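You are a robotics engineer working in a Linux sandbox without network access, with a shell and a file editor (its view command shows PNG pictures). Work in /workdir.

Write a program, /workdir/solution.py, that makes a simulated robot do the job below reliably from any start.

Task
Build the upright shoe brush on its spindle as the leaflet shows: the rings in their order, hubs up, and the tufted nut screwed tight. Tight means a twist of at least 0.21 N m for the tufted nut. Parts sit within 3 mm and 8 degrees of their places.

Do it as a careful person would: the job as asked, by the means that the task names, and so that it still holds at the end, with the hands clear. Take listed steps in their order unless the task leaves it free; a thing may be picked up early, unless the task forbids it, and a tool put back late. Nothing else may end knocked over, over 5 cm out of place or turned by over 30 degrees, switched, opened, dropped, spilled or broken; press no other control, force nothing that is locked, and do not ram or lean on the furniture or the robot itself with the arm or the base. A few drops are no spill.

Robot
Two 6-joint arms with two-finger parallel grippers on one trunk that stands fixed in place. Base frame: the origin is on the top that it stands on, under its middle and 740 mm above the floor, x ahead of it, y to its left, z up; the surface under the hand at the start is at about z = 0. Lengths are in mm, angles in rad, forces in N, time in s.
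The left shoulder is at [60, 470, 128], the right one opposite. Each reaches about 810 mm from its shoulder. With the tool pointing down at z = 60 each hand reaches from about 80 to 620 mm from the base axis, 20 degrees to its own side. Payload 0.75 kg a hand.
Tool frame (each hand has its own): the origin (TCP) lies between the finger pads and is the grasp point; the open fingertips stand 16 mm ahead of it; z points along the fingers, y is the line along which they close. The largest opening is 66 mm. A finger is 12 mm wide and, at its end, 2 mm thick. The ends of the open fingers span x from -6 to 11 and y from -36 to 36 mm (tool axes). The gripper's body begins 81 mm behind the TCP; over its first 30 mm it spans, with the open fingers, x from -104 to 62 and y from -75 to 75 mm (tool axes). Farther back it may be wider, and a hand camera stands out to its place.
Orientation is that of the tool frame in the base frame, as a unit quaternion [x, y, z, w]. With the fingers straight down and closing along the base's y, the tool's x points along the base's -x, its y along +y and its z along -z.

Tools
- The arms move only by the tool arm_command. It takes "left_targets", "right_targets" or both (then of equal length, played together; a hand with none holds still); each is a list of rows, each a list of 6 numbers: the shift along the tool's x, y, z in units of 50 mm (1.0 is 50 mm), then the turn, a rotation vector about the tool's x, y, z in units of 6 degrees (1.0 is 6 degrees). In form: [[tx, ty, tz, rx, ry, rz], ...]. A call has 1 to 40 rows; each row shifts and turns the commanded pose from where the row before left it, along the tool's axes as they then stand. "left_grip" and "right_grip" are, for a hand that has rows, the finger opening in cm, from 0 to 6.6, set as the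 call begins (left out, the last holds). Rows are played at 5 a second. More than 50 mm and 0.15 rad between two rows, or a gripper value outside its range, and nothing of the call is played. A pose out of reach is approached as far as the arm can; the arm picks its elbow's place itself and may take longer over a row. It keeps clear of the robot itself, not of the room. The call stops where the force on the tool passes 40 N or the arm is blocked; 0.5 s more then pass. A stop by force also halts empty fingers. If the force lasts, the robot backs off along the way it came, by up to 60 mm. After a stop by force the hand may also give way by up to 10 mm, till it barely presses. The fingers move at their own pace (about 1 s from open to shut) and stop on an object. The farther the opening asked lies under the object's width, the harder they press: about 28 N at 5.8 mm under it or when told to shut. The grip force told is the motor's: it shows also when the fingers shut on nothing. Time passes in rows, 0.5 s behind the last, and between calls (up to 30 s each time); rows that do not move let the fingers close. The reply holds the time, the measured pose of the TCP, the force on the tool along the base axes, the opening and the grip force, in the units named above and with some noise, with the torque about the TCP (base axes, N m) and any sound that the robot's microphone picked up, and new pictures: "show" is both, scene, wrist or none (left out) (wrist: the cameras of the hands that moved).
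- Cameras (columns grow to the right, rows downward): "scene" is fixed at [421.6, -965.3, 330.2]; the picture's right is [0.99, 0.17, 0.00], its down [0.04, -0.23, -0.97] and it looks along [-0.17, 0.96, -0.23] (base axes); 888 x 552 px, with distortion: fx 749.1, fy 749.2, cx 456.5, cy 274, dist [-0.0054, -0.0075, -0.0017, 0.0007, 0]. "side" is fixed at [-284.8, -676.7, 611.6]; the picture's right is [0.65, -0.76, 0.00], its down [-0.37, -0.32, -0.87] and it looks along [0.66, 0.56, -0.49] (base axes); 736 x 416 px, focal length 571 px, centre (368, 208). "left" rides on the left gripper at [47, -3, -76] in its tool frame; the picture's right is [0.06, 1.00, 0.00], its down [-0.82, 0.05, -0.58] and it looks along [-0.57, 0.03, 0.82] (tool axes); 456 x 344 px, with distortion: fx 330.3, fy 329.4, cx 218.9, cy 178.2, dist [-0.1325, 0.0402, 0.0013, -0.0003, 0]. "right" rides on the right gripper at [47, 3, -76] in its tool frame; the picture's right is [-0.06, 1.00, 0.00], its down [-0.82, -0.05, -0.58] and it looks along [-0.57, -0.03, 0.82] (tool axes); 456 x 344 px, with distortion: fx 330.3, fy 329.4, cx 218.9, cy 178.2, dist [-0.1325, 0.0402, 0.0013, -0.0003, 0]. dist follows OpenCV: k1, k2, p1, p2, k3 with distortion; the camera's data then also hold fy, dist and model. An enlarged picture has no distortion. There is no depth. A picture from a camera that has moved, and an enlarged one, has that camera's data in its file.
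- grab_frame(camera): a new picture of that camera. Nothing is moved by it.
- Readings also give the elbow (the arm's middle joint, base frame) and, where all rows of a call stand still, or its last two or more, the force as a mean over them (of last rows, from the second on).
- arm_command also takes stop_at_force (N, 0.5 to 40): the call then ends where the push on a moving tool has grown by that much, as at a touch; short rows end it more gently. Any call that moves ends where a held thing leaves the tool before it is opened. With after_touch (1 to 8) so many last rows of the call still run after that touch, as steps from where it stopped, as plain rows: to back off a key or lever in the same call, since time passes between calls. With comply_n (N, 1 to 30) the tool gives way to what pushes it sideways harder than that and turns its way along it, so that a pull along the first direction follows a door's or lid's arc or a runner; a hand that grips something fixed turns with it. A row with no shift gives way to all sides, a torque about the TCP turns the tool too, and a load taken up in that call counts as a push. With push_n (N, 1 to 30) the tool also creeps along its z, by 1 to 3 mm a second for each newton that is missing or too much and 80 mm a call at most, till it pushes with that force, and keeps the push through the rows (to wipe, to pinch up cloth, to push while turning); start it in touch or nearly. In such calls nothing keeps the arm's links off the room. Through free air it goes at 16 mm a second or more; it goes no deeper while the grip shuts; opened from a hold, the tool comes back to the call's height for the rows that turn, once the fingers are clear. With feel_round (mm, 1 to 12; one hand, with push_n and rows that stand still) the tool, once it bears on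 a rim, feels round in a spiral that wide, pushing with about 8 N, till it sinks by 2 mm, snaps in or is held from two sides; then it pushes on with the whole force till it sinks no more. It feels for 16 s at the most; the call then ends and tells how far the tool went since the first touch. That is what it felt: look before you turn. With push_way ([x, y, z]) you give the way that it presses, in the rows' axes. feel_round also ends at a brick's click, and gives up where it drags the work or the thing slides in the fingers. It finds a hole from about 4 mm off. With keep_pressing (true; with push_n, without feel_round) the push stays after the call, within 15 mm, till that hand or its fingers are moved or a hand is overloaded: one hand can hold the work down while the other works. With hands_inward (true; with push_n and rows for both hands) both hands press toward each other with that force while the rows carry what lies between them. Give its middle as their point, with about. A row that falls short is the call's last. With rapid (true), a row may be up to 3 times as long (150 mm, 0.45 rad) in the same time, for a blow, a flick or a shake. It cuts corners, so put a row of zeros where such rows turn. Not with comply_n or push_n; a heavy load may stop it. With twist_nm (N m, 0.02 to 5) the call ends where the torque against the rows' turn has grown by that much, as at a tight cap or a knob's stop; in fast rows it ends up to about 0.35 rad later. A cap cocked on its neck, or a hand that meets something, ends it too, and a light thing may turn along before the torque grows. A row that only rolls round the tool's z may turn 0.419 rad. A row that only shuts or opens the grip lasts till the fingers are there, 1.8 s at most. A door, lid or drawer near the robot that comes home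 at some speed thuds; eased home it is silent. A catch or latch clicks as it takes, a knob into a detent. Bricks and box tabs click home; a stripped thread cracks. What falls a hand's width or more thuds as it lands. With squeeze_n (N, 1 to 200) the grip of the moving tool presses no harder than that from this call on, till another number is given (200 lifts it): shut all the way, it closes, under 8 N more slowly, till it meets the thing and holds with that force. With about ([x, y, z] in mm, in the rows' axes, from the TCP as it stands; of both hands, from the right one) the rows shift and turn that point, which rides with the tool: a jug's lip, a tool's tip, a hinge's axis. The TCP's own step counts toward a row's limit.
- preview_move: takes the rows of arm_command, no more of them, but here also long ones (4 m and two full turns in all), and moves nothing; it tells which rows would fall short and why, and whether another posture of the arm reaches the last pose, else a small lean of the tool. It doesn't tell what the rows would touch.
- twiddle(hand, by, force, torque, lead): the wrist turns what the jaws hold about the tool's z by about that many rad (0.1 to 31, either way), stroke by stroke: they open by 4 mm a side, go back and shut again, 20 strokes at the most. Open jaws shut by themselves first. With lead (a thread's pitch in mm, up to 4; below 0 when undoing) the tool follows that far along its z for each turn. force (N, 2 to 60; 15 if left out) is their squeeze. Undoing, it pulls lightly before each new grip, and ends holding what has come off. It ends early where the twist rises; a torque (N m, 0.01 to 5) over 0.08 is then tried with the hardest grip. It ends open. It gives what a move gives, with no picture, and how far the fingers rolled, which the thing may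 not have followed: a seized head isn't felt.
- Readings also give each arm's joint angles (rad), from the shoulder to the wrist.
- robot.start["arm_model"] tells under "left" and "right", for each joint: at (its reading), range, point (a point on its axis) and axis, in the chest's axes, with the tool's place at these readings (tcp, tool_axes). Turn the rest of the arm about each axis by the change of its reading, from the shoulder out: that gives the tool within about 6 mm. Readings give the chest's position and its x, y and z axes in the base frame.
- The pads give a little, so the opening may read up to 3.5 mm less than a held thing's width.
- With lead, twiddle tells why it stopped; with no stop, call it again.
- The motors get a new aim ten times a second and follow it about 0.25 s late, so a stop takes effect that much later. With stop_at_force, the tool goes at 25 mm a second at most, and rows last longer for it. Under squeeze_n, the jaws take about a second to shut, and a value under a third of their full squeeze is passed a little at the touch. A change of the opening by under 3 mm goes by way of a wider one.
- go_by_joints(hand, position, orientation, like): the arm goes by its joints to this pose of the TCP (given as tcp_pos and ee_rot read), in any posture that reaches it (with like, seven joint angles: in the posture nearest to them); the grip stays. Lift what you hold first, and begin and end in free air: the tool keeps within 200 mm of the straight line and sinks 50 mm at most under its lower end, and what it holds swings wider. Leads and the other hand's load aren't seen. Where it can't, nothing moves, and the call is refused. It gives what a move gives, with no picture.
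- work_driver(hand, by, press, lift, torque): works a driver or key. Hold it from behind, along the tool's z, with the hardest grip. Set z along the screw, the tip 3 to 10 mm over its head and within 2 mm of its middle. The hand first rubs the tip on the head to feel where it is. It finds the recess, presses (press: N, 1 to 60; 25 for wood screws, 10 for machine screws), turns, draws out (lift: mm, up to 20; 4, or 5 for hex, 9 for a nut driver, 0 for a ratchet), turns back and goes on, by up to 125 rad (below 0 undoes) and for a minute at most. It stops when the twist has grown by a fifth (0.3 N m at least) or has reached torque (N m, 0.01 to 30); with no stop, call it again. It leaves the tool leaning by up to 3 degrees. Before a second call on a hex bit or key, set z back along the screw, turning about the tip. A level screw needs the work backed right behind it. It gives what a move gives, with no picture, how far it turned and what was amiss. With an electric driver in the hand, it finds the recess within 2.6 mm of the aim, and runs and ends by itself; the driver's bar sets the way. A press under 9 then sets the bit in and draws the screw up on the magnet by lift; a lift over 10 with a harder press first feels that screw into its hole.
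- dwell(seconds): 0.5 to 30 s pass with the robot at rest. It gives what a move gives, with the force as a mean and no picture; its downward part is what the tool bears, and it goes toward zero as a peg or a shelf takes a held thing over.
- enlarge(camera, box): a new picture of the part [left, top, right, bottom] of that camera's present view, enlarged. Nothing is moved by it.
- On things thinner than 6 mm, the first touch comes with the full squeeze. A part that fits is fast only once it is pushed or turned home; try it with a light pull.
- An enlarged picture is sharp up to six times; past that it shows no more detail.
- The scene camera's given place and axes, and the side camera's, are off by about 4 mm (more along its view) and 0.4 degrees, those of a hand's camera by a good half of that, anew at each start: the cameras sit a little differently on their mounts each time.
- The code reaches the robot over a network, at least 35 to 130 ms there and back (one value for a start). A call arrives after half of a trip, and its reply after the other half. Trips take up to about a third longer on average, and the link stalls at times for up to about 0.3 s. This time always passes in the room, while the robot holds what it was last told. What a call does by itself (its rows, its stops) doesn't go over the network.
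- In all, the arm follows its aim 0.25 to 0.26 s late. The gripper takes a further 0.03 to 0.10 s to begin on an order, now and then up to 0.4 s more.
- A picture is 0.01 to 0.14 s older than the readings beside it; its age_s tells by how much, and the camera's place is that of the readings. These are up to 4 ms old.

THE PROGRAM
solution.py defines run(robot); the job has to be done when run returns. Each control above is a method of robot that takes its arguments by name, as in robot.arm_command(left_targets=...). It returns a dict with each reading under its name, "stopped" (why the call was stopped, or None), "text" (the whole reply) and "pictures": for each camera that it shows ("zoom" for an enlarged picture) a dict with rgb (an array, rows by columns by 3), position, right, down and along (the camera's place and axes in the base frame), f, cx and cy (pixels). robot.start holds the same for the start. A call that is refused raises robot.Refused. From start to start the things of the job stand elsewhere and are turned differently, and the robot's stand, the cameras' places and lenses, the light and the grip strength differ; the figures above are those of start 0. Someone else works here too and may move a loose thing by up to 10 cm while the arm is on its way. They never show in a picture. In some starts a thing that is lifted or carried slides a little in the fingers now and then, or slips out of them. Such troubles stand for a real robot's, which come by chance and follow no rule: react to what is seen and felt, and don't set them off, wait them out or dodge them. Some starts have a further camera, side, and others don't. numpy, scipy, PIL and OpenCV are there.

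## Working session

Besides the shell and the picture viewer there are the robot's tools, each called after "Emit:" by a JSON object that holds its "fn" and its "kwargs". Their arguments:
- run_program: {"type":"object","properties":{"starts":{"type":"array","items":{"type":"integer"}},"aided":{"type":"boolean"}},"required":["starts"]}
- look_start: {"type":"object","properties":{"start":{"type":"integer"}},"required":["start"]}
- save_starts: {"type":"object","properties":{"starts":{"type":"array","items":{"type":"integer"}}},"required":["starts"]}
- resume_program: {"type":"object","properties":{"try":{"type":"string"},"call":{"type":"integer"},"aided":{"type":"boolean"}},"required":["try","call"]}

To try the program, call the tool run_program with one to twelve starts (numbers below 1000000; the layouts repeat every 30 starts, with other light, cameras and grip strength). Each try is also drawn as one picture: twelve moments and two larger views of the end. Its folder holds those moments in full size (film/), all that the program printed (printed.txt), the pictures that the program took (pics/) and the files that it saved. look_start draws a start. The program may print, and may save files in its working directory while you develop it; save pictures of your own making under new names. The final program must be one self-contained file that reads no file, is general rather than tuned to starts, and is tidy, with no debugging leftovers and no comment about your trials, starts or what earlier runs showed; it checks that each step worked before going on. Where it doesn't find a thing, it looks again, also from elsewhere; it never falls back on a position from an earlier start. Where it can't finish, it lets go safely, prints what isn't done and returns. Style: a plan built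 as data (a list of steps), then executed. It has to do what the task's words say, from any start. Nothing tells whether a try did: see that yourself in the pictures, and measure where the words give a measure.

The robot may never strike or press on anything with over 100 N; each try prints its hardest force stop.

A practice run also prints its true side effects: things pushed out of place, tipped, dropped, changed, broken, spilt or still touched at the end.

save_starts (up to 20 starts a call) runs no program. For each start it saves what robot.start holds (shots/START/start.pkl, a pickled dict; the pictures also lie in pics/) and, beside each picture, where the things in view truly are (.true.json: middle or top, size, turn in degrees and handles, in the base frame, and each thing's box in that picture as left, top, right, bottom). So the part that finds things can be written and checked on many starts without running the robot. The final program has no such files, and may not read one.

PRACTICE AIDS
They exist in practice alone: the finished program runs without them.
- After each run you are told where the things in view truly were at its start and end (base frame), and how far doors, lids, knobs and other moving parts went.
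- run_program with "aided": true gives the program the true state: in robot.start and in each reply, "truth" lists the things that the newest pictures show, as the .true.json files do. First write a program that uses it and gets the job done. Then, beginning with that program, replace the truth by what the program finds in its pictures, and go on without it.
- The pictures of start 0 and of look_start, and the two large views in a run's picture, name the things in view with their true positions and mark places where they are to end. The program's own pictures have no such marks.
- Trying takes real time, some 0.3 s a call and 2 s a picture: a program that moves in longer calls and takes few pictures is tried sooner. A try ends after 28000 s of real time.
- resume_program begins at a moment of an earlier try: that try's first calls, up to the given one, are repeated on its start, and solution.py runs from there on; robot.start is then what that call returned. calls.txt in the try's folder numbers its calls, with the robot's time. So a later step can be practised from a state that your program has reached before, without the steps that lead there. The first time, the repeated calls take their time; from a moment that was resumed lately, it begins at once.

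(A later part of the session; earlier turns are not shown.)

```bash
cd /workdir; mkdir -p dev view; python3 - <<'E'
import pickle,json,numpy as np,cv2
for cam in ['scene','side','right','left']:
  for k in range(4):
    ims=[]
    for s in range(k*9,k*9+9):
        d=pickle.load(open(f'shots/{s}/start.pkl','rb'))
        if cam not in d['pictures']: im=np.zeros((400,640,3),np.uint8)
        else: im=cv2.resize(d['pictures'][cam]['rgb'],(640,400 if cam in('scene','side') else 480),interpolation=cv2.INTER_AREA)
        im=im.copy();cv2.putText(im,str(s),(5,25),0,0.8,(255,0,0),2)
        ims.append(im)
    M=np.vstack([np.hstack(ims[i*3:i*3+3]) for i in range(3)])
    cv2.imwrite(f'view/{cam}_{k}.png',M[:,:,::-1])
for s in range(40):
    d=pickle.load(open(f'shots/{s}/start.pkl','rb'))
    t=json.load(open(f'shots/{s}/pics/000_scene.true.json'))['things']
    print(s,d['left_tcp_pos'],d['right_tcp_pos'],d['chest position'],[ (c,p['rgb'].shape[:2],p['f']) for c,p in d['pictures'].items()],d['pictures']['scene']['position'],d['pictures']['side']['position'])
    print('   ',' | '.join(f"{x['name'].split()[0]} {int(x['centre'][0])},{int(x['centre'][1])},{int(x['centre'][2])} {[int(a) for a in x['size']]} y{int(x['yaw'])} t{x['tilt']}" for x in t))
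E
```

```text
0 [346.9, 62.1, 220.9] [284.6, -210.1, 318.0] [-0.1, 0.2, 128.0] [('scene', (552, 888), 749.1), ('right', (344, 456), 330.3), ('left', (344, 456), 330.3), ('side', (416, 736), 570.9)] [ 421.6 -965.3  330.2] [-284.8 -676.7  611.6]
    brush 419,84,100 [116, 116, 199] y6 t0 | drive 194,-206,7 [37, 43, 14] y-75 t0 | stiff 311,-259,12 [54, 54, 23] y21 t0 | fibre 146,-31,12 [54, 54, 23] y122 t0 | stiff 536,186,12 [54, 54, 23] y-95 t0 | soft 245,-62,12 [54, 54, 23] y-144 t0 | fibre 180,-331,12 [54, 54, 23] y50 t0 | soft 250,197,12 [54, 54, 23] y-151 t0 | clamp 285,-134,6 [30, 34, 11] y-171 t0 | tufted 322,-83,16 [30, 30, 31] y88 t0 | leaflet 535,-310,133 [420, 193, 265] y-98 t0
1 [326.5, 133.1, 222.5] [271.2, -97.1, 278.5] [0.2, 0.2, 128.1] [('scene', (552, 888), 749.1), ('right', (344, 456), 330.3), ('left', (344, 456), 330.3), ('side', (416, 736), 530.3)] [ 400.  -819.9  336.7] [-250.8  540.3  813.6]
    brush 264,87,100 [116, 116, 199] y-87 t0 | drive 120,-140,7 [37, 43, 14] y-120 t0 | stiff 198,-181,12 [54, 54, 23] y8 t0 | fibre 92,-14,12 [54, 54, 23] y94 t0 | stiff 126,98,12 [54, 54, 23] y-60 t0 | soft -80,-93,12 [54, 54, 23] y89 t0 | fibre 126,-267,12 [54, 54, 23] y-165 t0 | soft 182,360,12 [54, 54, 23] y36 t0 | clamp 84,224,6 [30, 34, 11] y-151 t0 | tufted 176,-354,16 [30, 30, 31] y-75 t0 | leaflet 391,-249,133 [420, 193, 265] y-100 t0
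2 [321.8, 146.4, 258.5] [330.6, -119.5, 222.3] [-0.2, -0.1, 128.0] [('scene', (552, 888), 699.8), ('right', (344, 456), 330.3), ('left', (344, 456), 330.3), ('side', (416, 736), 571.5)] [ 519.5 -817.2  340.8] [-543.3 -462.5  674.1]
    brush 241,-3,100 [116, 116, 199] y-144 t0 | drive 217,-337,7 [37, 43, 14] y-12 t0 | stiff 6,-128,12 [54, 54, 23] y34 t0 | fibre 403,68,12 [54, 54, 23] y-119 t0 | stiff 251,174,12 [54, 54, 23] y101 t0 | soft 108,-112,12 [54, 54, 23] y14 t0 | fibre 296,-214,12 [54, 54, 23] y-157 t0 | soft 150,328,12 [54, 54, 23] y-144 t0 | clamp 332,248,6 [30, 34, 11] y-155 t0 | tufted 413,209,16 [30, 30, 31] y-101 t0 | leaflet 492,-249,133 [420, 193, 265] y-101 t0
3 [308.1, 173.9, 285.6] [349.3, -40.7, 219.6] [-0.2, -0.0, 128.1] [('scene', (552, 888), 749.1), ('right', (344, 456), 330.3), ('left', (344, 456), 330.3), ('side', (416, 736), 571.5)] [-466.2 -639.1  461.1] [-425.5 -605.3 1131.4]
    brush 233,-27,100 [116, 116, 199] y-85 t0 | drive 215,-207,7 [37, 43, 14] y-3 t0 | stiff 140,-160,12 [54, 54, 23] y-90 t0 | fibre 230,152,12 [54, 54, 23] y178 t0 | stiff 329,253,12 [54, 54, 23] y-100 t0 | soft 24,-187,12 [54, 54, 23] y69 t0 | fibre 77,74,12 [54, 54, 23] y-99 t0 | soft 98,-70,12 [54, 54, 23] y-88 t0 | clamp 380,145,6 [30, 34, 11] y90 t0 | tufted 22,212,16 [30, 30, 31] y102 t0 | leaflet 437,-258,133 [420, 193, 265] y-98 t0
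4 [347.1, 234.2, 252.2] [346.3, -61.2, 220.1] [0.2, -0.1, 128.1] [('scene', (552, 888), 712.8), ('right', (344, 456), 330.3), ('left', (344, 456), 330.3), ('side', (416, 736), 571.5)] [-373.1 -621.7  467.6] [-522.9 -654.8 1508.4]
    brush 310,53,100 [116, 116, 199] y-84 t0 | drive 217,-266,7 [37, 43, 14] y-95 t0 | stiff 280,-76,12 [54, 54, 23] y-112 t0 | fibre 276,259,12 [54, 54, 23] y2 t0 | stiff 151,296,12 [54, 54, 23] y-175 t0 | soft 143,41,12 [54, 54, 23] y30 t0 | fibre 307,-236,12 [54, 54, 23] y178 t0 | soft 448,316,12 [54, 54, 23] y-42 t0 | clamp 346,220,6 [30, 34, 11] y-58 t0 | tufted 416,79,16 [30, 30, 31] y-108 t0 | leaflet 539,-209,133 [420, 193, 265] y-99 t0
5 [344.6, 237.0, 223.0] [282.3, -53.4, 273.7] [0.0, -0.0, 128.2] [('scene', (552, 888), 603.1), ('right', (344, 456), 330.3), ('left', (344, 456), 330.3), ('side', (416, 736), 571.5)] [ 255.2 -803.4  544.4] [-204.6 -778.4 1065.4]
    brush 170,100,100 [116, 116, 199] y22 t0 | drive 296,-161,7 [37, 43, 14] y122 t0 | stiff 221,-336,12 [54, 54, 23] y-16 t0 | fibre 170,-26,12 [54, 54, 23] y-78 t0 | stiff 283,367,12 [54, 54, 23] y112 t0 | soft 97,-292,12 [54, 54, 23] y142 t0 | fibre 190,-147,12 [54, 54, 23] y70 t0 | soft 390,174,12 [54, 54, 23] y108 t0 | clamp 428,281,6 [30, 34, 11] y-47 t0 | tufted 299,54,16 [30, 30, 31] y12 t0 | leaflet 478,-235,133 [420, 193, 265] y-97 t0
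6 [319.6, 150.2, 221.1] [319.8, -149.0, 246.6] [0.0, -0.2, 128.1] [('scene', (552, 888), 749.1), ('right', (344, 456), 330.3), ('left', (344, 456), 330.3), ('side', (416, 736), 442.7)] [-314.2 -452.   530. ] [ 617.5 -566.9  798.4]
    brush 364,2,100 [116, 116, 199] y-86 t0 | drive 260,-171,7 [37, 43, 14] y-35 t0 | stiff 335,-114,12 [54, 54, 23] y-178 t0 | fibre 357,199,12 [54, 54, 23] y167 t0 | stiff 580,193,12 [54, 54, 23] y-127 t0 | soft 514,34,12 [54, 54, 23] y105 t0 | fibre 334,-262,12 [54, 54, 23] y0 t0 | soft 404,369,12 [54, 54, 23] y-142 t0 | clamp 264,127,6 [30, 34, 11] y-55 t0 | tufted 232,-2,16 [30, 30, 31] y166 t0 | leaflet 581,-259,133 [420, 193, 265] y-101 t0
7 [369.3, 194.2, 222.2] [342.3, -78.8, 220.9] [-0.1, 0.2, 127.8] [('scene', (552, 888), 720.5), ('right', (344, 456), 330.3), ('left', (344, 456), 330.3), ('side', (416, 736), 571.5)] [  11.2 -815.9  448.7] [-482.5 -734.8 1419.4]
    brush 499,84,100 [116, 116, 199] y-42 t0 | drive 228,22,7 [37, 43, 14] y-63 t0 | stiff 318,-113,12 [54, 54, 23] y-30 t0 | fibre 132,246,12 [54, 54, 23] y-51 t0 | stiff 517,263,12 [54, 54, 23] y94 t0 | soft 410,-71,12 [54, 54, 23] y-106 t0 | fibre 302,-323,12 [54, 54, 23] y-112 t0 | soft 344,78,12 [54, 54, 23] y109 t0 | clamp 373,311,6 [30, 34, 11] y132 t0 | tufted 365,223,16 [30, 30, 31] y80 t0 | leaflet 585,-279,133 [420, 193, 265] y-98 t0
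8 [325.6, 137.3, 222.2] [312.5, -163.0, 223.1] [-0.2, 0.1, 128.1] [('scene', (552, 888), 645.2), ('right', (344, 456), 330.3), ('left', (344, 456), 330.3), ('side', (416, 736), 404.8)] [ 333.9 -879.4  405.2] [-246.2  382.5  911.9]
    brush 109,278,100 [116, 116, 199] y-147 t0 | drive 144,-207,7 [37, 43, 14] y149 t0 | stiff 253,-338,12 [54, 54, 23] y-54 t0 | fibre 281,45,12 [54, 54, 23] y-16 t0 | stiff 298,142,12 [54, 54, 23] y161 t0 | soft 103,-29,12 [54, 54, 23] y-166 t0 | fibre 119,-316,12 [54, 54, 23] y-162 t0 | soft 334,265,12 [54, 54, 23] y-65 t0 | clamp 218,-88,6 [30, 34, 11] y25 t0 | tufted 43,-223,16 [30, 30, 31] y151 t0 | leaflet 427,-275,133 [420, 193, 265] y-95 t0
9 [330.1, 124.7, 222.0] [320.2, -147.8, 250.3] [-0.2, -0.1, 128.0] [('scene', (552, 888), 749.1), ('right', (344, 456), 330.3), ('left', (344, 456), 330.3), ('side', (416, 736), 571.5)] [-578.1 -838.9  520.1] [-1013.5 -1248.   1355.5]
    brush 259,-33,100 [116, 116, 199] y0 t0 | drive 89,-29,7 [37, 43, 14] y-91 t0 | stiff 417,86,12 [54, 54, 23] y-77 t0 | fibre 275,369,12 [54, 54, 23] y-105 t0 | stiff 456,197,12 [54, 54, 23] y-131 t0 | soft 144,79,12 [54, 54, 23] y-111 t0 | fibre 214,-297,12 [54, 54, 23] y90 t0 | soft 110,210,12 [54, 54, 23] y41 t0 | clamp 361,183,6 [30, 34, 11] y111 t0 | tufted 85,-155,16 [30, 30, 31] y-35 t0 | leaflet 475,-224,133 [420, 193, 265] y-97 t0
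10 [334.2, 113.5, 222.0] [326.9, -132.3, 265.9] [0.2, -0.1, 127.8] [('scene', (552, 888), 749.1), ('right', (344, 456), 330.3), ('left', (344, 456), 330.3), ('side', (416, 736), 440.2)] [ -462.9 -1145.1   560.1] [ 351.5 -892.8  655.5]
    brush 453,98,100 [116, 116, 199] y-92 t0 | drive 247,-67,7 [37, 43, 14] y168 t0 | stiff 375,-311,12 [54, 54, 23] y-65 t0 | fibre 451,260,12 [54, 54, 23] y117 t0 | stiff 369,284,12 [54, 54, 23] y93 t0 | soft 258,154,12 [54, 54, 23] y22 t0 | fibre 111,-189,12 [54, 54, 23] y-156 t0 | soft 283,56,12 [54, 54, 23] y143 t0 | clamp 471,-42,6 [30, 34, 11] y162 t0 | tufted 266,268,16 [30, 30, 31] y146 t0 | leaflet 550,-328,133 [420, 193, 265] y-88 t0
11 [319.6, 150.1, 221.7] [341.8, -83.4, 241.1] [0.1, 0.0, 128.0] [('scene', (552, 888), 749.1), ('right', (344, 456), 330.3), ('left', (344, 456), 330.3), ('side', (416, 736), 432.8)] [-616.3 -709.   671.1] [ 595.8 -667.2  627.3]
    brush 368,65,100 [116, 116, 199] y-90 t0 | drive 222,147,7 [37, 43, 14] y-147 t0 | stiff 411,-220,12 [54, 54, 23] y-126 t0 | fibre 343,257,12 [54, 54, 23] y15 t0 | stiff 462,422,12 [54, 54, 23] y-62 t0 | soft 307,-255,12 [54, 54, 23] y135 t0 | fibre 247,-90,12 [54, 54, 23] y73 t0 | soft 427,284,12 [54, 54, 23] y-99 t0 | clamp 398,-87,6 [30, 34, 11] y96 t0 | tufted 233,10,16 [30, 30, 31] y-149 t0 | leaflet 598,-198,133 [420, 193, 265] y-100 t0
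12 [332.3, 118.8, 222.1] [323.4, -139.1, 222.3] [-0.1, 0.0, 128.0] [('scene', (552, 888), 749.1), ('right', (344, 456), 330.3), ('left', (344, 456), 330.3), ('side', (416, 736), 571.5)] [-371.5 -594.6  504. ] [ -962.2 -1138.7  1564.8]
    brush 377,-73,100 [116, 116, 199] y163 t0 | drive 336,-314,7 [37, 43, 14] y-40 t0 | stiff 366,-227,12 [54, 54, 23] y-152 t0 | fibre 317,239,12 [54, 54, 23] y148 t0 | stiff 461,172,12 [54, 54, 23] y-47 t0 | soft 261,-263,12 [54, 54, 23] y-6 t0 | fibre 199,-87,12 [54, 54, 23] y-54 t0 | soft 166,47,12 [54, 54, 23] y115 t0 | clamp 448,85,6 [30, 34, 11] y-29 t0 | tufted 264,39,16 [30, 30, 31] y-73 t0 | leaflet 598,-248,133 [420, 193, 265] y-100 t0
13 [281.9, 215.3, 290.9] [287.1, -7.0, 219.5] [-0.0, 0.0, 128.1] [('scene', (552, 888), 749.1), ('right', (344, 456), 330.3), ('left', (344, 456), 330.3), ('side', (416, 736), 571.5)] [-496.6 -536.7  488. ] [-406.1 -468.4 1201. ]
    brush 272,55,100 [116, 116, 199] y-97 t0 | drive 350,194,7 [37, 43, 14] y-169 t0 | stiff 169,-116,12 [54, 54, 23] y-155 t0 | fibre 435,112,12 [54, 54, 23] y142 t0 | stiff 453,317,12 [54, 54, 23] y112 t0 | soft 252,-70,12 [54, 54, 23] y-80 t0 | fibre 62,-137,12 [54, 54, 23] y-136 t0 | soft 153,90,12 [54, 54, 23] y99 t0 | clamp 136,280,6 [30, 34, 11] y-107 t0 | tufted 236,170,16 [30, 30, 31] y-54 t0 | leaflet 482,-188,133 [420, 193, 265] y-99 t0
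14 [310.0, 170.4, 266.7] [368.9, -193.3, 221.4] [0.1, -0.0, 128.0] [('scene', (552, 888), 749.1), ('right', (344, 456), 330.3), ('left', (344, 456), 330.3), ('side', (416, 736), 571.5)] [  92.2 -889.4  485.8] [ -725.6 -1105.5  1084.8]
    brush 334,-16,100 [116, 116, 199] y-117 t0 | drive 157,-32,7 [37, 43, 14] y4 t0 | stiff 116,-155,12 [54, 54, 23] y45 t0 | fibre 460,46,12 [54, 54, 23] y171 t0 | stiff 456,315,12 [54, 54, 23] y-169 t0 | soft 325,148,12 [54, 54, 23] y-64 t0 | fibre 324,-304,12 [54, 54, 23] y-110 t0 | soft 168,143,12 [54, 54, 23] y-84 t0 | clamp 458,190,6 [30, 34, 11] y147 t0 | tufted 312,-131,16 [30, 30, 31] y98 t0 | leaflet 539,-234,133 [420, 193, 265] y-88 t0
15 [311.8, 166.3, 243.8] [339.8, -90.0, 220.5] [-0.1, -0.1, 128.0] [('scene', (552, 888), 749.1), ('right', (344, 456), 330.3), ('left', (344, 456), 330.3), ('side', (416, 736), 532.4)] [ 349.2 -780.7  498.7] [  23.7  -74.6 1056.5]
    brush 354,65,100 [116, 116, 199] y-90 t0 | drive 347,-137,7 [37, 43, 14] y155 t0 | stiff 276,-241,12 [54, 54, 23] y-75 t0 | fibre 231,150,12 [54, 54, 23] y-76 t0 | stiff 379,295,12 [54, 54, 23] y-115 t0 | soft 250,14,12 [54, 54, 23] y176 t0 | fibre 131,-42,12 [54, 54, 23] y-147 t0 | soft 281,391,12 [54, 54, 23] y-125 t0 | clamp 455,187,6 [30, 34, 11] y-151 t0 | tufted 545,106,16 [30, 30, 31] y-107 t0 | leaflet 556,-187,133 [420, 193, 265] y-99 t0
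16 [296.2, 193.7, 258.4] [349.1, -41.6, 219.5] [-0.1, -0.2, 127.9] [('scene', (552, 888), 749.1), ('right', (344, 456), 330.3), ('left', (344, 456), 330.3), ('side', (416, 736), 571.5)] [-202.  -792.7  424.5] [-251.1 -687.5 1148.4]
    brush 284,36,100 [116, 116, 199] y-97 t0 | drive 187,211,7 [37, 43, 14] y-129 t0 | stiff 126,-8,12 [54, 54, 23] y-174 t0 | fibre 165,100,12 [54, 54, 23] y-42 t0 | stiff 313,180,12 [54, 54, 23] y6 t0 | soft 214,-102,12 [54, 54, 23] y143 t0 | fibre 143,-202,12 [54, 54, 23] y45 t0 | soft 416,62,12 [54, 54, 23] y-82 t0 | clamp 232,340,6 [30, 34, 11] y-122 t0 | tufted 86,59,16 [30, 30, 31] y152 t0 | leaflet 498,-248,133 [420, 193, 265] y-100 t0
17 [289.5, 204.1, 295.9] [344.6, -68.4, 219.9] [-0.2, 0.1, 127.8] [('scene', (552, 888), 749.1), ('right', (344, 456), 330.3), ('left', (344, 456), 330.3), ('side', (416, 736), 571.5)] [-599.4 -891.7  638.9] [-236.7 -612.  1225.4]
    brush 325,34,100 [116, 116, 199] y-79 t0 | drive 185,-25,7 [37, 43, 14] y-70 t0 | stiff 318,-103,12 [54, 54, 23] y-50 t0 | fibre 289,167,12 [54, 54, 23] y-137 t0 | stiff 267,403,12 [54, 54, 23] y-178 t0 | soft 158,-132,12 [54, 54, 23] y61 t0 | fibre 178,116,12 [54, 54, 23] y-154 t0 | soft 205,319,12 [54, 54, 23] y-10 t0 | clamp 240,-111,6 [30, 34, 11] y135 t0 | tufted 274,-255,16 [30, 30, 31] y127 t0 | leaflet 510,-274,133 [420, 193, 265] y-101 t0
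18 [332.5, 119.8, 260.8] [332.6, -114.6, 221.9] [-0.2, -0.0, 128.1] [('scene', (552, 888), 749.1), ('right', (344, 456), 330.3), ('left', (344, 456), 330.3), ('side', (416, 736), 571.5)] [ -540.5 -1389.6   693.1] [-479.6 -797.5 1452.2]
    brush 320,-2,100 [116, 116, 199] y4 t0 | drive 300,-154,7 [37, 43, 14] y78 t0 | stiff 251,-351,12 [54, 54, 23] y77 t0 | fibre 467,226,12 [54, 54, 23] y-99 t0 | stiff 336,275,12 [54, 54, 23] y155 t0 | soft 393,-230,12 [54, 54, 23] y-116 t0 | fibre 129,-113,12 [54, 54, 23] y167 t0 | soft 289,159,12 [54, 54, 23] y105 t0 | clamp 576,171,6 [30, 34, 11] y73 t0 | tufted 363,158,16 [30, 30, 31] y12 t0 | leaflet 563,-166,133 [420, 193, 265] y-93 t0
19 [285.3, 40.2, 270.1] [299.5, -187.7, 286.6] [0.0, -0.1, 127.8] [('scene', (552, 888), 749.1), ('right', (344, 456), 330.3), ('left', (344, 456), 330.3), ('side', (416, 736), 485.5)] [-531.5 -627.3  362.7] [-203.2 -530.7  875.7]
    brush 390,9,100 [116, 116, 199] y-164 t0 | drive 274,62,7 [37, 43, 14] y-84 t0 | stiff 179,-374,12 [54, 54, 23] y-33 t0 | fibre 429,236,12 [54, 54, 23] y77 t0 | stiff 284,188,12 [54, 54, 23] y-70 t0 | soft 180,-42,12 [54, 54, 23] y-58 t0 | fibre 107,-212,12 [54, 54, 23] y-95 t0 | soft 105,248,12 [54, 54, 23] y136 t0 | clamp 90,3,6 [30, 34, 11] y141 t0 | tufted 212,68,16 [30, 30, 31] y-151 t0 | leaflet 472,-306,133 [420, 193, 265] y-95 t0
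20 [309.9, 281.5, 290.8] [348.5, -42.6, 221.0] [-0.1, 0.0, 127.9] [('scene', (552, 888), 749.1), ('right', (344, 456), 330.3), ('left', (344, 456), 330.3), ('side', (416, 736), 571.5)] [-433.4 -960.6  683.4] [-745.3 -819.4 1301. ]
    brush 380,183,100 [116, 116, 199] y96 t0 | drive 147,15,7 [37, 43, 14] y129 t0 | stiff 50,-150,12 [54, 54, 23] y-87 t0 | fibre 107,236,12 [54, 54, 23] y-40 t0 | stiff 342,412,12 [54, 54, 23] y166 t0 | soft 217,96,12 [54, 54, 23] y-9 t0 | fibre 157,-167,12 [54, 54, 23] y-58 t0 | soft 152,364,12 [54, 54, 23] y-170 t0 | clamp 341,62,6 [30, 34, 11] y-127 t0 | tufted 117,-64,16 [30, 30, 31] y-95 t0 | leaflet 440,-209,133 [420, 193, 265] y-100 t0
21 [289.2, 20.0, 252.0] [275.1, -315.2, 353.3] [0.0, -0.1, 128.1] [('scene', (552, 888), 749.1), ('right', (344, 456), 330.3), ('left', (344, 456), 330.3), ('side', (416, 736), 571.5)] [ 241.1 -934.7  497. ] [ -893.8 -1577.7  1304.2]
    brush 288,-77,100 [116, 116, 199] y93 t0 | drive 130,-102,7 [37, 43, 14] y143 t0 | stiff 341,-336,12 [54, 54, 23] y-88 t0 | fibre 363,74,12 [54, 54, 23] y-109 t0 | stiff 152,229,12 [54, 54, 23] y-15 t0 | soft 447,-7,12 [54, 54, 23] y-94 t0 | fibre 261,-277,12 [54, 54, 23] y-21 t0 | soft 307,161,12 [54, 54, 23] y-14 t0 | clamp 259,-176,6 [30, 34, 11] y-24 t0 | tufted 54,-206,16 [30, 30, 31] y44 t0 | leaflet 531,-303,133 [420, 193, 265] y-99 t0
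22 [283.6, 308.7, 340.8] [284.4, -32.3, 221.2] [0.1, 0.1, 128.1] [('scene', (552, 888), 706.0), ('right', (344, 456), 330.3), ('left', (344, 456), 330.3), ('side', (416, 736), 571.5)] [ 427.7 -803.5  339.1] [-127.3 -618.2  600.3]
    brush 427,136,100 [116, 116, 199] y88 t0 | drive 290,142,7 [37, 43, 14] y-63 t0 | stiff 313,-77,12 [54, 54, 23] y-33 t0 | fibre 400,381,12 [54, 54, 23] y-148 t0 | stiff 373,269,12 [54, 54, 23] y166 t0 | soft 319,-173,12 [54, 54, 23] y-159 t0 | fibre 329,16,12 [54, 54, 23] y-12 t0 | soft 131,30,12 [54, 54, 23] y-122 t0 | clamp 286,393,6 [30, 34, 11] y137 t0 | tufted 79,182,16 [30, 30, 31] y-75 t0 | leaflet 548,-198,133 [420, 193, 265] y-100 t0
23 [323.7, 141.0, 222.1] [313.9, -161.0, 223.0] [-0.1, 0.2, 127.9] [('scene', (552, 888), 679.5), ('right', (344, 456), 330.3), ('left', (344, 456), 330.3), ('side', (416, 736), 456.6)] [ 317.1 -919.4  386.9] [-174.1  472.2  894.2]
    brush 238,19,100 [116, 116, 199] y67 t0 | drive 91,-148,7 [37, 43, 14] y-27 t0 | stiff 212,-169,12 [54, 54, 23] y-103 t0 | fibre 425,133,12 [54, 54, 23] y-98 t0 | stiff 386,229,12 [54, 54, 23] y152 t0 | soft 307,-343,12 [54, 54, 23] y16 t0 | fibre 68,-237,12 [54, 54, 23] y32 t0 | soft 187,317,12 [54, 54, 23] y-47 t0 | clamp 208,133,6 [30, 34, 11] y-123 t0 | tufted 115,-19,16 [30, 30, 31] y5 t0 | leaflet 475,-289,133 [420, 193, 265] y-95 t0
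24 [349.3, 44.6, 220.9] [308.4, -171.6, 245.9] [-0.1, 0.1, 128.0] [('scene', (552, 888), 659.9), ('right', (344, 456), 330.3), ('left', (344, 456), 330.3), ('side', (416, 736), 571.5)] [ 517.1 -876.2  405.7] [-399.1 -551.5  645.5]
    brush 436,42,100 [116, 116, 199] y54 t0 | drive 253,-151,7 [37, 43, 14] y-63 t0 | stiff 304,-256,12 [54, 54, 23] y161 t0 | fibre 314,256,12 [54, 54, 23] y-106 t0 | stiff 277,160,12 [54, 54, 23] y-148 t0 | soft 259,7,12 [54, 54, 23] y-59 t0 | fibre 129,-187,12 [54, 54, 23] y-69 t0 | soft 138,8,12 [54, 54, 23] y168 t0 | clamp 192,-112,6 [30, 34, 11] y-90 t0 | tufted 340,-159,16 [30, 30, 31] y97 t0 | leaflet 530,-296,133 [420, 193, 265] y-97 t0
25 [309.5, 172.1, 266.0] [317.9, -152.2, 222.5] [-0.1, -0.0, 128.0] [('scene', (552, 888), 749.1), ('right', (344, 456), 330.3), ('left', (344, 456), 330.3), ('side', (416, 736), 571.5)] [-449.6 -454.2  517.6] [-318.3 -577.6 1112. ]
    brush 179,-2,100 [116, 116, 199] y-161 t0 | drive 362,167,7 [37, 43, 14] y-53 t0 | stiff 300,-230,12 [54, 54, 23] y112 t0 | fibre 148,208,12 [54, 54, 23] y-162 t0 | stiff 247,204,12 [54, 54, 23] y82 t0 | soft 324,82,12 [54, 54, 23] y168 t0 | fibre 167,-127,12 [54, 54, 23] y85 t0 | soft 271,291,12 [54, 54, 23] y-90 t0 | clamp 78,181,6 [30, 34, 11] y99 t0 | tufted 447,194,16 [30, 30, 31] y136 t0 | leaflet 504,-222,133 [420, 193, 265] y-104 t0
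26 [320.4, 150.6, 274.1] [339.5, -93.6, 250.6] [0.1, 0.1, 128.0] [('scene', (552, 888), 647.1), ('right', (344, 456), 330.3), ('left', (344, 456), 330.3), ('side', (416, 736), 571.5)] [ 367.7 -795.   533.1] [-461.6 -700.5  982.8]
    brush 297,85,100 [116, 116, 199] y-87 t0 | drive 315,-194,7 [37, 43, 14] y87 t0 | stiff 257,-331,12 [54, 54, 23] y-112 t0 | fibre 417,167,12 [54, 54, 23] y137 t0 | stiff 258,316,12 [54, 54, 23] y-122 t0 | soft 328,-109,12 [54, 54, 23] y164 t0 | fibre 146,-46,12 [54, 54, 23] y-24 t0 | soft 267,408,12 [54, 54, 23] y-59 t0 | clamp 472,81,6 [30, 34, 11] y-36 t0 | tufted 154,-183,16 [30, 30, 31] y141 t0 | leaflet 518,-211,133 [420, 193, 265] y-93 t0
27 [346.5, 66.7, 221.1] [276.6, -220.6, 303.5] [0.2, -0.0, 127.9] [('scene', (552, 888), 749.1), ('right', (344, 456), 330.3), ('left', (344, 456), 330.3), ('side', (416, 736), 486.9)] [-405.5 -579.   399.4] [ 530.4 -494.8  835.1]
    brush 87,-157,100 [116, 116, 199] y-17 t0 | drive 280,18,7 [37, 43, 14] y-75 t0 | stiff 335,-218,12 [54, 54, 23] y-178 t0 | fibre 331,232,12 [54, 54, 23] y74 t0 | stiff 443,181,12 [54, 54, 23] y-49 t0 | soft 235,98,12 [54, 54, 23] y4 t0 | fibre 245,-119,12 [54, 54, 23] y-1 t0 | soft 151,162,12 [54, 54, 23] y36 t0 | clamp 566,154,6 [30, 34, 11] y106 t0 | tufted 338,309,16 [30, 30, 31] y-159 t0 | leaflet 521,-172,133 [420, 193, 265] y-97 t0
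28 [353.1, 223.4, 222.7] [285.9, -25.0, 220.5] [-0.1, 0.2, 128.1] [('scene', (552, 888), 749.1), ('right', (344, 456), 330.3), ('left', (344, 456), 330.3), ('side', (416, 736), 571.5)] [-519.1 -453.2  449.6] [-470.6 -503.5 1098.2]
    brush 397,210,100 [116, 116, 199] y-101 t0 | drive 214,-87,7 [37, 43, 14] y-136 t0 | stiff 339,-250,12 [54, 54, 23] y39 t0 | fibre 342,44,12 [54, 54, 23] y-76 t0 | stiff 163,117,12 [54, 54, 23] y14 t0 | soft 300,-141,12 [54, 54, 23] y116 t0 | fibre 148,-234,12 [54, 54, 23] y-177 t0 | soft 257,169,12 [54, 54, 23] y160 t0 | clamp 261,331,6 [30, 34, 11] y119 t0 | tufted 68,-65,16 [30, 30, 31] y130 t0 | leaflet 548,-198,133 [420, 193, 265] y-100 t0
29 [339.8, 96.5, 220.7] [312.3, -164.1, 222.0] [0.0, 0.0, 128.0] [('scene', (552, 888), 749.1), ('right', (344, 456), 330.3), ('left', (344, 456), 330.3), ('side', (416, 736), 571.5)] [-513.6 -994.2  389.1] [-529.2 -676.3  911. ]
    brush 275,5,100 [116, 116, 199] y-90 t0 | drive 97,8,7 [37, 43, 14] y145 t0 | stiff 274,-332,12 [54, 54, 23] y149 t0 | fibre 206,-117,12 [54, 54, 23] y-174 t0 | stiff 318,250,12 [54, 54, 23] y109 t0 | soft 408,64,12 [54, 54, 23] y94 t0 | fibre 181,-203,12 [54, 54, 23] y80 t0 | soft 210,143,12 [54, 54, 23] y-106 t0 | clamp 289,160,6 [30, 34, 11] y84 t0 | tufted 164,-52,16 [30, 30, 31] y77 t0 | leaflet 483,-237,133 [420, 193, 265] y-99 t0
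30 [334.5, 112.1, 221.9] [285.9, -208.1, 300.7] [-0.1, -0.0, 127.8] [('scene', (552, 888), 749.1), ('right', (344, 456), 330.3), ('left', (344, 456), 330.3), ('side', (416, 736), 534.7)] [-395.9 -630.   504. ] [-117.   419.   808.9]
    brush 419,84,100 [116, 116, 199] y6 t0 | drive 194,-206,7 [37, 43, 14] y-75 t0 | stiff 311,-259,12 [54, 54, 23] y21 t0 | fibre 146,-31,12 [54, 54, 23] y122 t0 | stiff 536,186,12 [54, 54, 23] y-95 t0 | soft 245,-62,12 [54, 54, 23] y-144 t0 | fibre 180,-331,12 [54, 54, 23] y50 t0 | soft 250,197,12 [54, 54, 23] y-151 t0 | clamp 285,-134,6 [30, 34, 11] y-171 t0 | tufted 322,-83,16 [30, 30, 31] y88 t0 | leaflet 535,-310,133 [420, 193, 265] y-98 t0
31 [360.0, 211.7, 223.0] [328.5, -126.0, 222.7] [-0.0, 0.1, 128.2] [('scene', (552, 888), 749.1), ('right', (344, 456), 330.3), ('left', (344, 456), 330.3), ('side', (416, 736), 520.6)] [-731.3 -855.   429.3] [-249.3 -359.1  905.7]
    brush 264,87,100 [116, 116, 199] y-87 t0 | drive 120,-140,7 [37, 43, 14] y-120 t0 | stiff 198,-181,12 [54, 54, 23] y8 t0 | fibre 92,-14,12 [54, 54, 23] y94 t0 | stiff 126,98,12 [54, 54, 23] y-60 t0 | soft -80,-93,12 [54, 54, 23] y89 t0 | fibre 126,-267,12 [54, 54, 23] y-165 t0 | soft 182,360,12 [54, 54, 23] y36 t0 | clamp 84,224,6 [30, 34, 11] y-151 t0 | tufted 176,-354,16 [30, 30, 31] y-75 t0 | leaflet 391,-249,133 [420, 193, 265] y-100 t0
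32 [366.2, 200.9, 222.9] [336.7, -100.8, 222.1] [-0.0, 0.0, 127.9] [('scene', (552, 888), 749.1), ('right', (344, 456), 330.3), ('left', (344, 456), 330.3), ('side', (416, 736), 457.7)] [-444.8 -713.6  433.5] [-182.2  524.3  895.5]
    brush 241,-3,100 [116, 116, 199] y-144 t0 | drive 217,-337,7 [37, 43, 14] y-12 t0 | stiff 6,-128,12 [54, 54, 23] y34 t0 | fibre 403,68,12 [54, 54, 23] y-119 t0 | stiff 251,174,12 [54, 54, 23] y101 t0 | soft 108,-112,12 [54, 54, 23] y14 t0 | fibre 296,-214,12 [54, 54, 23] y-157 t0 | soft 150,328,12 [54, 54, 23] y-144 t0 | clamp 332,248,6 [30, 34, 11] y-155 t0 | tufted 413,209,16 [30, 30, 31] y-101 t0 | leaflet 492,-249,133 [420, 193, 265] y-101 t0
33 [371.2, 270.3, 222.4] [341.7, -81.4, 220.2] [-0.0, 0.2, 128.0] [('scene', (552, 888), 749.1), ('right', (344, 456), 330.3), ('left', (344, 456), 330.3), ('side', (416, 736), 529.4)] [-383.2 -728.   414.8] [-271.8  568.6  663.1]
    brush 233,-27,100 [116, 116, 199] y-85 t0 | drive 215,-207,7 [37, 43, 14] y-3 t0 | stiff 140,-160,12 [54, 54, 23] y-90 t0 | fibre 230,152,12 [54, 54, 23] y178 t0 | stiff 329,253,12 [54, 54, 23] y-100 t0 | soft 24,-187,12 [54, 54, 23] y69 t0 | fibre 77,74,12 [54, 54, 23] y-99 t0 | soft 98,-70,12 [54, 54, 23] y-88 t0 | clamp 380,145,6 [30, 34, 11] y90 t0 | tufted 21,212,16 [30, 30, 31] y102 t0 | leaflet 437,-258,133 [420, 193, 265] y-98 t0
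34 [362.4, 208.3, 221.8] [278.5, -72.1, 268.7] [-0.1, 0.1, 128.0] [('scene', (552, 888), 715.0), ('right', (344, 456), 330.3), ('left', (344, 456), 330.3), ('side', (416, 736), 571.5)] [-402.9 -629.   372.8] [-613.9 -813.9 1357.8]
    brush 310,53,100 [116, 116, 199] y-84 t0 | drive 217,-266,7 [37, 43, 14] y-95 t0 | stiff 280,-76,12 [54, 54, 23] y-112 t0 | fibre 276,259,12 [54, 54, 23] y2 t0 | stiff 151,296,12 [54, 54, 23] y-175 t0 | soft 143,41,12 [54, 54, 23] y30 t0 | fibre 307,-236,12 [54, 54, 23] y178 t0 | soft 448,316,12 [54, 54, 23] y-42 t0 | clamp 346,220,6 [30, 34, 11] y-58 t0 | tufted 416,79,16 [30, 30, 31] y-108 t0 | leaflet 539,-209,133 [420, 193, 265] y-99 t0
35 [298.3, 190.6, 264.9] [342.9, -75.3, 221.2] [-0.1, 0.1, 127.9] [('scene', (552, 888), 749.1), ('right', (344, 456), 330.3), ('left', (344, 456), 330.3), ('side', (416, 736), 571.5)] [-734.9 -691.4  639. ] [-773.6 -791.3 1255. ]
    brush 170,100,100 [116, 116, 199] y22 t0 | drive 296,-160,7 [37, 43, 14] y122 t0 | stiff 221,-336,12 [54, 54, 23] y-16 t0 | fibre 170,-26,12 [54, 54, 23] y-78 t0 | stiff 283,368,12 [54, 54, 23] y112 t0 | soft 97,-292,12 [54, 54, 23] y142 t0 | fibre 190,-147,12 [54, 54, 23] y70 t0 | soft 390,174,12 [54, 54, 23] y108 t0 | clamp 428,281,6 [30, 34, 11] y-47 t0 | tufted 299,54,16 [30, 30, 31] y12 t0 | leaflet 478,-235,133 [420, 193, 265] y-97 t0
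36 [322.6, 144.6, 221.3] [326.4, -134.1, 252.6] [-0.1, -0.1, 128.1] [('scene', (552, 888), 711.6), ('right', (344, 456), 330.3), ('left', (344, 456), 330.3), ('side', (416, 736), 486.2)] [ 432.5 -858.2  310.1] [   9.8 -426.   871.8]
    brush 364,2,100 [116, 116, 199] y-86 t0 | drive 260,-171,7 [37, 43, 14] y-35 t0 | stiff 334,-114,12 [54, 54, 23] y-178 t0 | fibre 357,199,12 [54, 54, 23] y167 t0 | stiff 580,193,12 [54, 54, 23] y-127 t0 | soft 514,34,12 [54, 54, 23] y105 t0 | fibre 334,-262,12 [54, 54, 23] y0 t0 | soft 404,369,12 [54, 54, 23] y-142 t0 | clamp 264,127,6 [30, 34, 11] y-55 t0 | tufted 232,-2,16 [30, 30, 31] y166 t0 | leaflet 581,-259,133 [420, 193, 265] y-101 t0
37 [289.0, 204.7, 293.0] [344.9, -65.4, 220.5] [0.0, 0.1, 128.0] [('scene', (552, 888), 635.8), ('right', (344, 456), 330.3), ('left', (344, 456), 330.3), ('side', (416, 736), 571.5)] [ 484.4 -854.9  456.1] [-361.2 -677.3  983.3]
    brush 499,84,100 [116, 116, 199] y-42 t0 | drive 228,21,7 [37, 43, 14] y-63 t0 | stiff 318,-113,12 [54, 54, 23] y-30 t0 | fibre 132,246,12 [54, 54, 23] y-51 t0 | stiff 517,262,12 [54, 54, 23] y94 t0 | soft 410,-71,12 [54, 54, 23] y-106 t0 | fibre 302,-323,12 [54, 54, 23] y-112 t0 | soft 344,78,12 [54, 54, 23] y109 t0 | clamp 373,311,6 [30, 34, 11] y132 t0 | tufted 365,223,16 [30, 30, 31] y80 t0 | leaflet 585,-279,133 [420, 193, 265] y-98 t0
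38 [327.4, 134.0, 260.2] [304.9, -177.2, 250.1] [-0.0, 0.1, 128.0] [('scene', (552, 888), 666.9), ('right', (344, 456), 330.3), ('left', (344, 456), 330.3), ('side', (416, 736), 409.7)] [ 479.5 -835.2  376.8] [-213.   431.8  898. ]
    brush 109,278,100 [116, 116, 199] y-147 t0 | drive 144,-207,7 [37, 43, 14] y149 t0 | stiff 253,-338,12 [54, 54, 23] y-54 t0 | fibre 281,45,12 [54, 54, 23] y-16 t0 | stiff 298,142,12 [54, 54, 23] y161 t0 | soft 103,-29,12 [54, 54, 23] y-166 t0 | fibre 120,-316,12 [54, 54, 23] y-162 t0 | soft 333,265,12 [54, 54, 23] y-65 t0 | clamp 218,-88,6 [30, 34, 11] y25 t0 | tufted 43,-223,16 [30, 30, 31] y151 t0 | leaflet 427,-275,133 [420, 193, 265] y-95 t0
39 [316.5, 157.0, 222.7] [332.2, -114.8, 222.2] [0.0, 0.1, 128.0] [('scene', (552, 888), 749.1), ('right', (344, 456), 330.3), ('left', (344, 456), 330.3), ('side', (416, 736), 571.5)] [-235.6 -665.5  468.6] [-1187.3 -1023.2  1379.9]
    brush 259,-33,100 [116, 116, 199] y0 t0 | drive 89,-29,7 [37, 43, 14] y-91 t0 | stiff 417,86,12 [54, 54, 23] y-77 t0 | fibre 275,369,12 [54, 54, 23] y-105 t0 | stiff 456,197,12 [54, 54, 23] y-131 t0 | soft 144,79,12 [54, 54, 23] y-111 t0 | fibre 214,-297,12 [54, 54, 23] y90 t0 | soft 110,210,12 [54, 54, 23] y41 t0 | clamp 361,183,6 [30, 34, 11] y111 t0 | tufted 85,-155,16 [30, 30, 31] y-35 t0 | leaflet 475,-224,133 [420, 193, 265] y-97 t0
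```

View /workdir/view/scene_0.png

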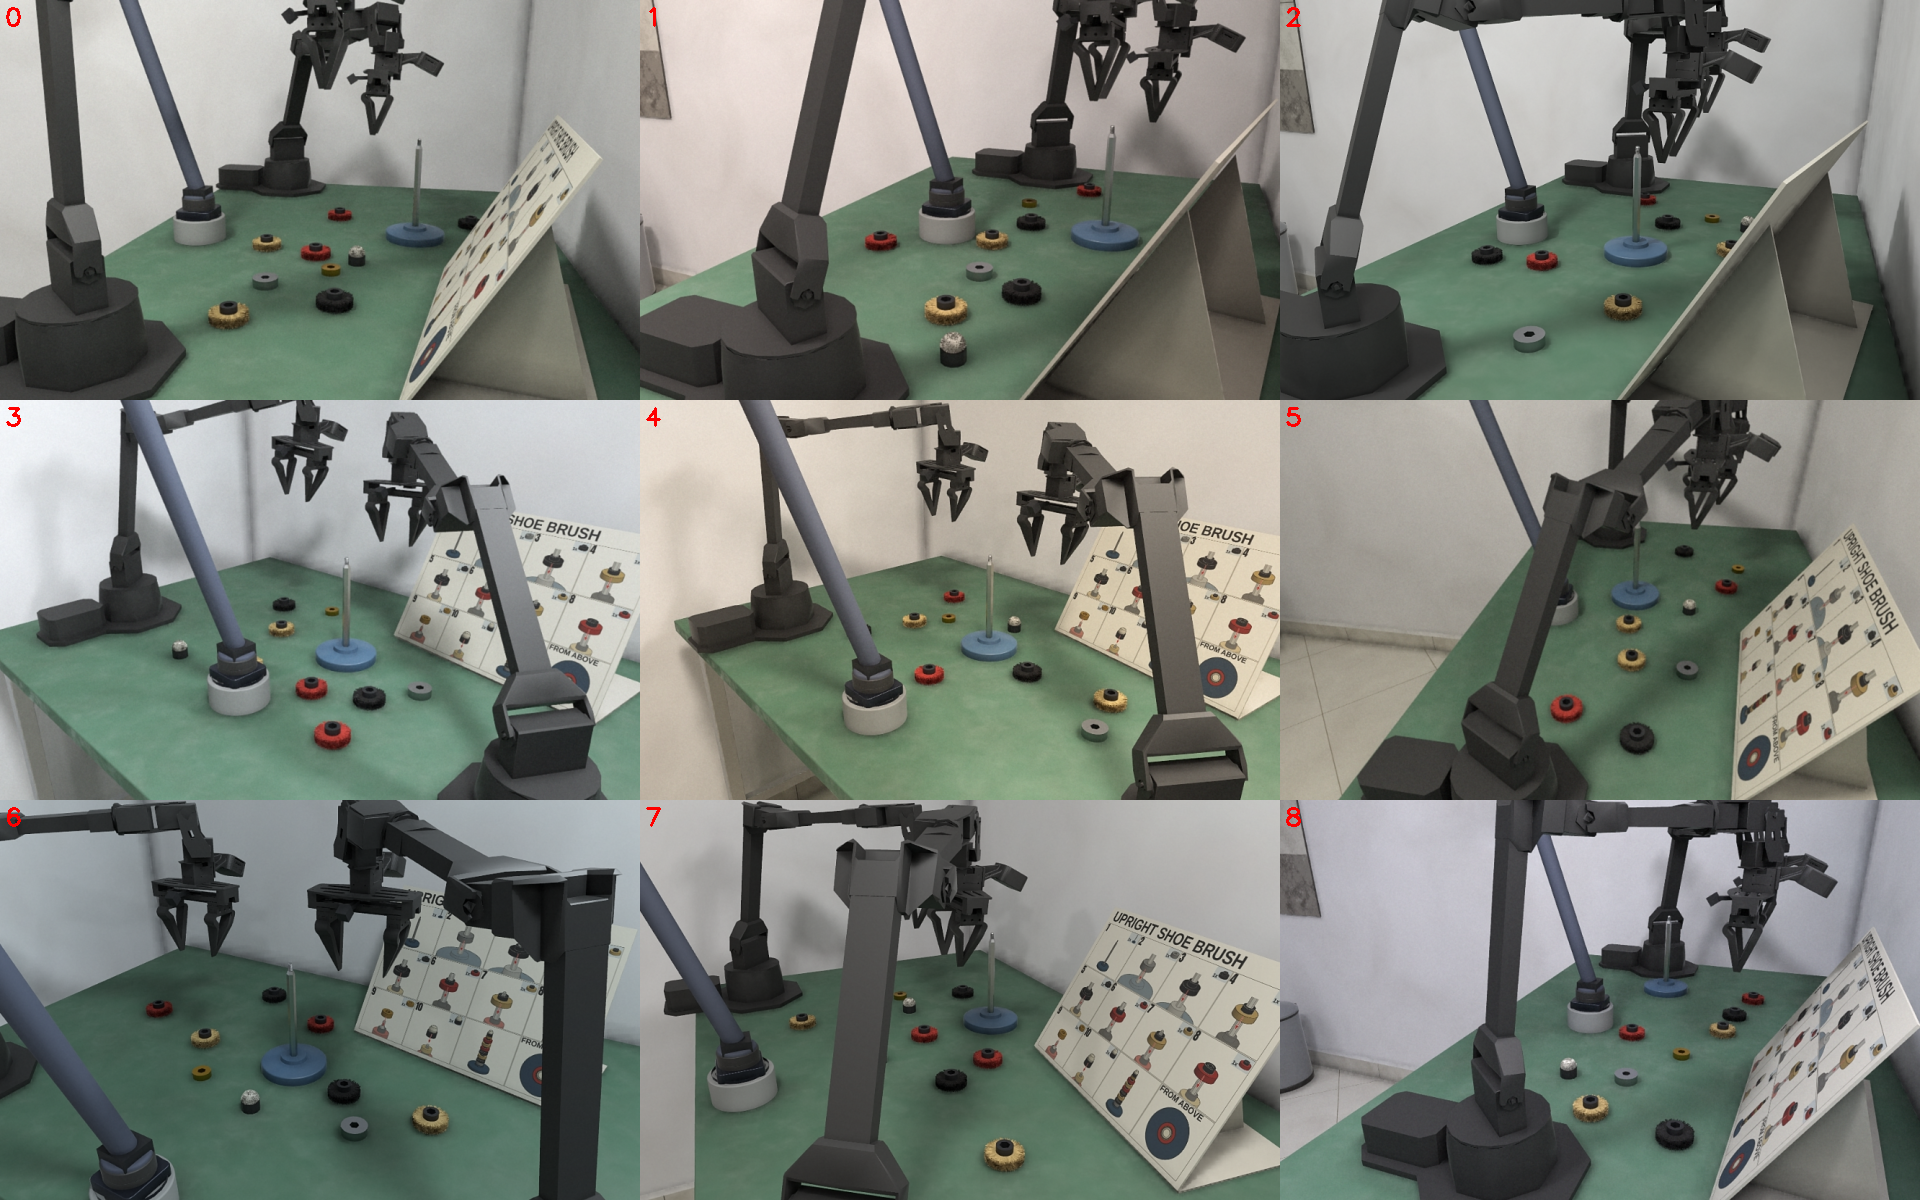

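View /workdir/view/side_0.png

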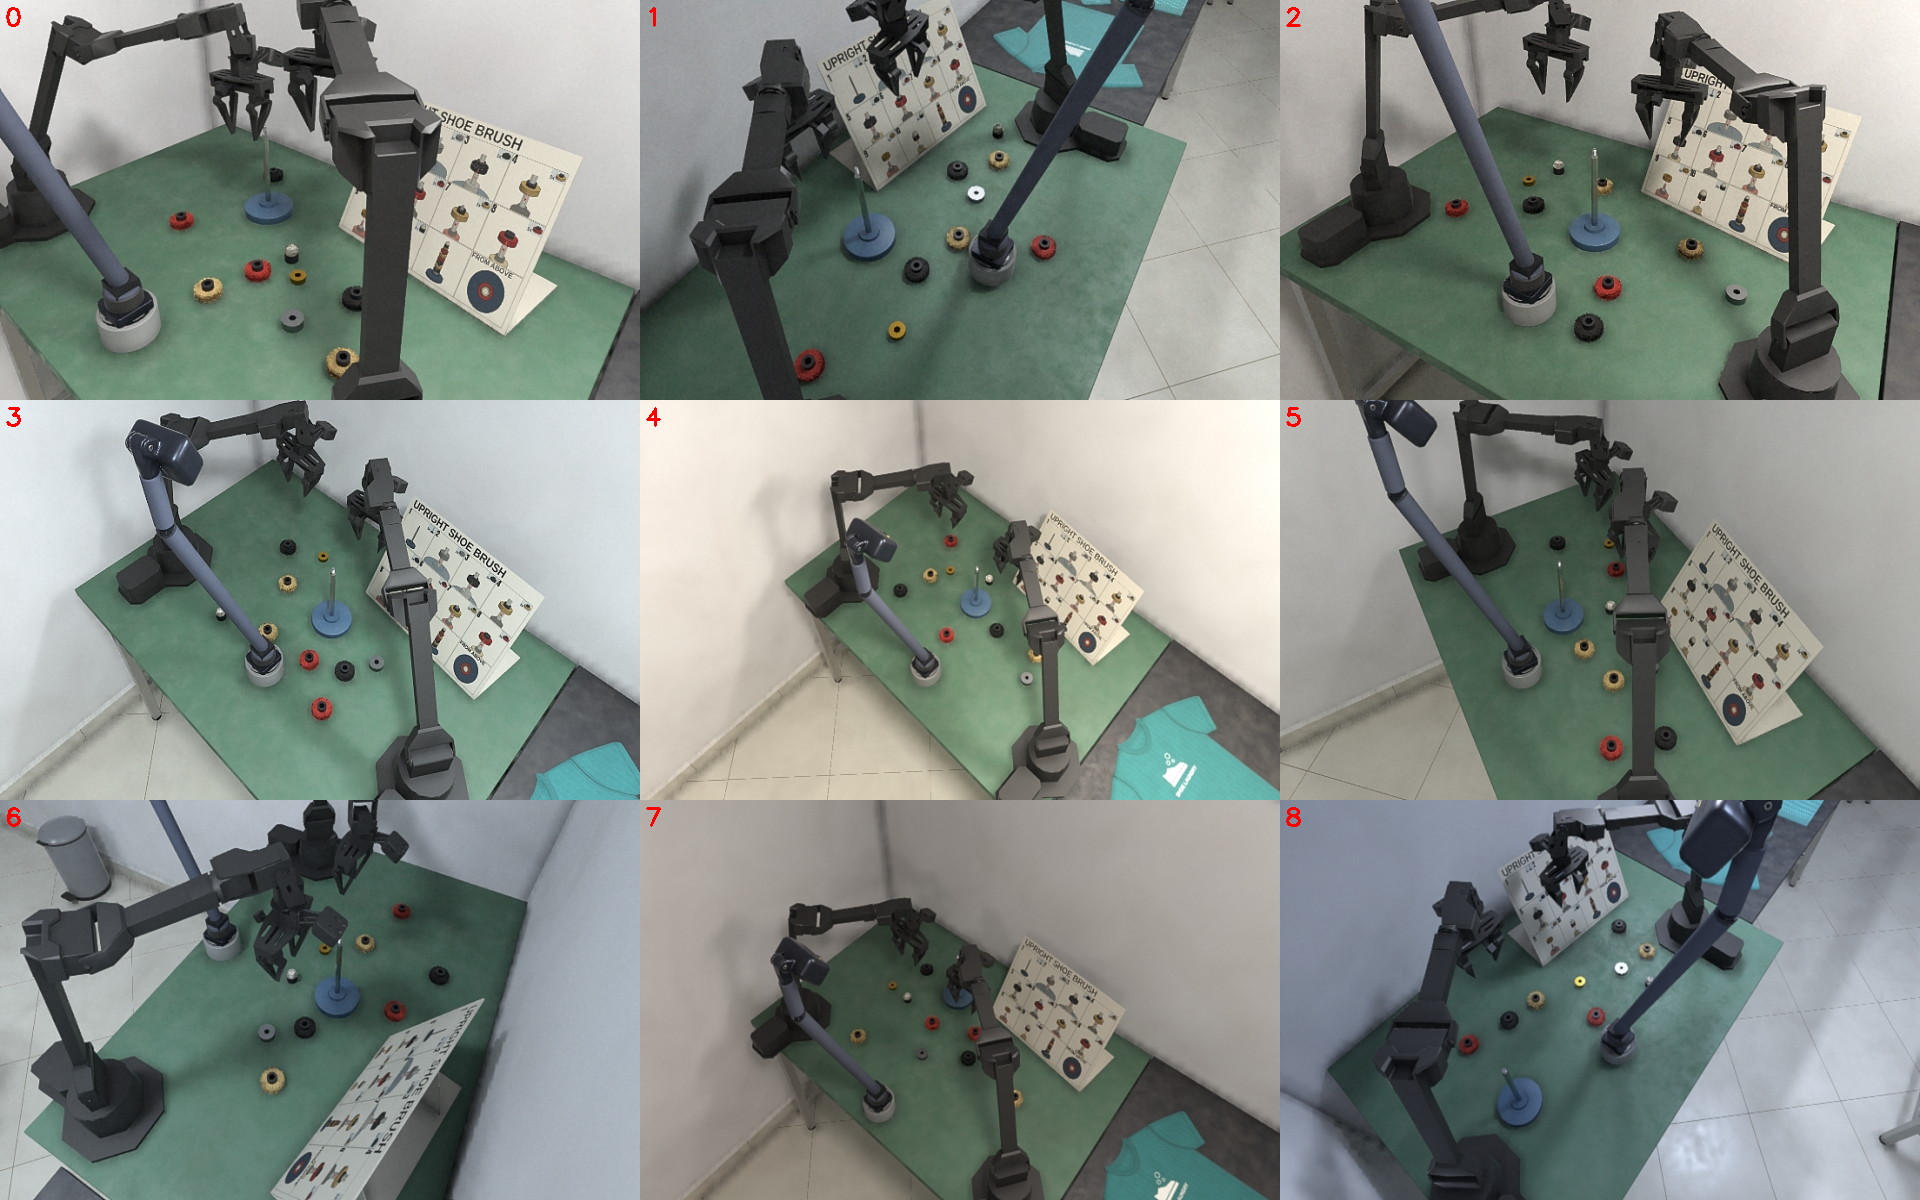

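```bash
cd /workdir; cat > solution.py <<'E'
import numpy as np, pickle, time
def run(robot):
    print(robot.start.get('truth'))
    out=[]
    for cam,box in [('scene',[540,140,888,440]),('scene',[600,160,780,300]),('scene',[720,190,888,350]),('scene',[540,260,720,440]),('scene',[680,320,860,520]),('scene',[440,175,540,330]),('scene',[465,178,510,220]),('scene',[340,255,420,340]),('scene',[400,335,510,410])]:
        r=robot.enlarge(camera=cam,box=box)
        p=r['pictures']['zoom']
        print({k:(v if k!='rgb' else v.shape) for k,v in p.items()})
    print(r.keys()); print(r['text'])
    r=robot.grab_frame(camera='left'); print(r.keys(), r['text'])
    print([a for a in dir(robot) if not a.startswith('_')])
E
```

```text
(no output)
```

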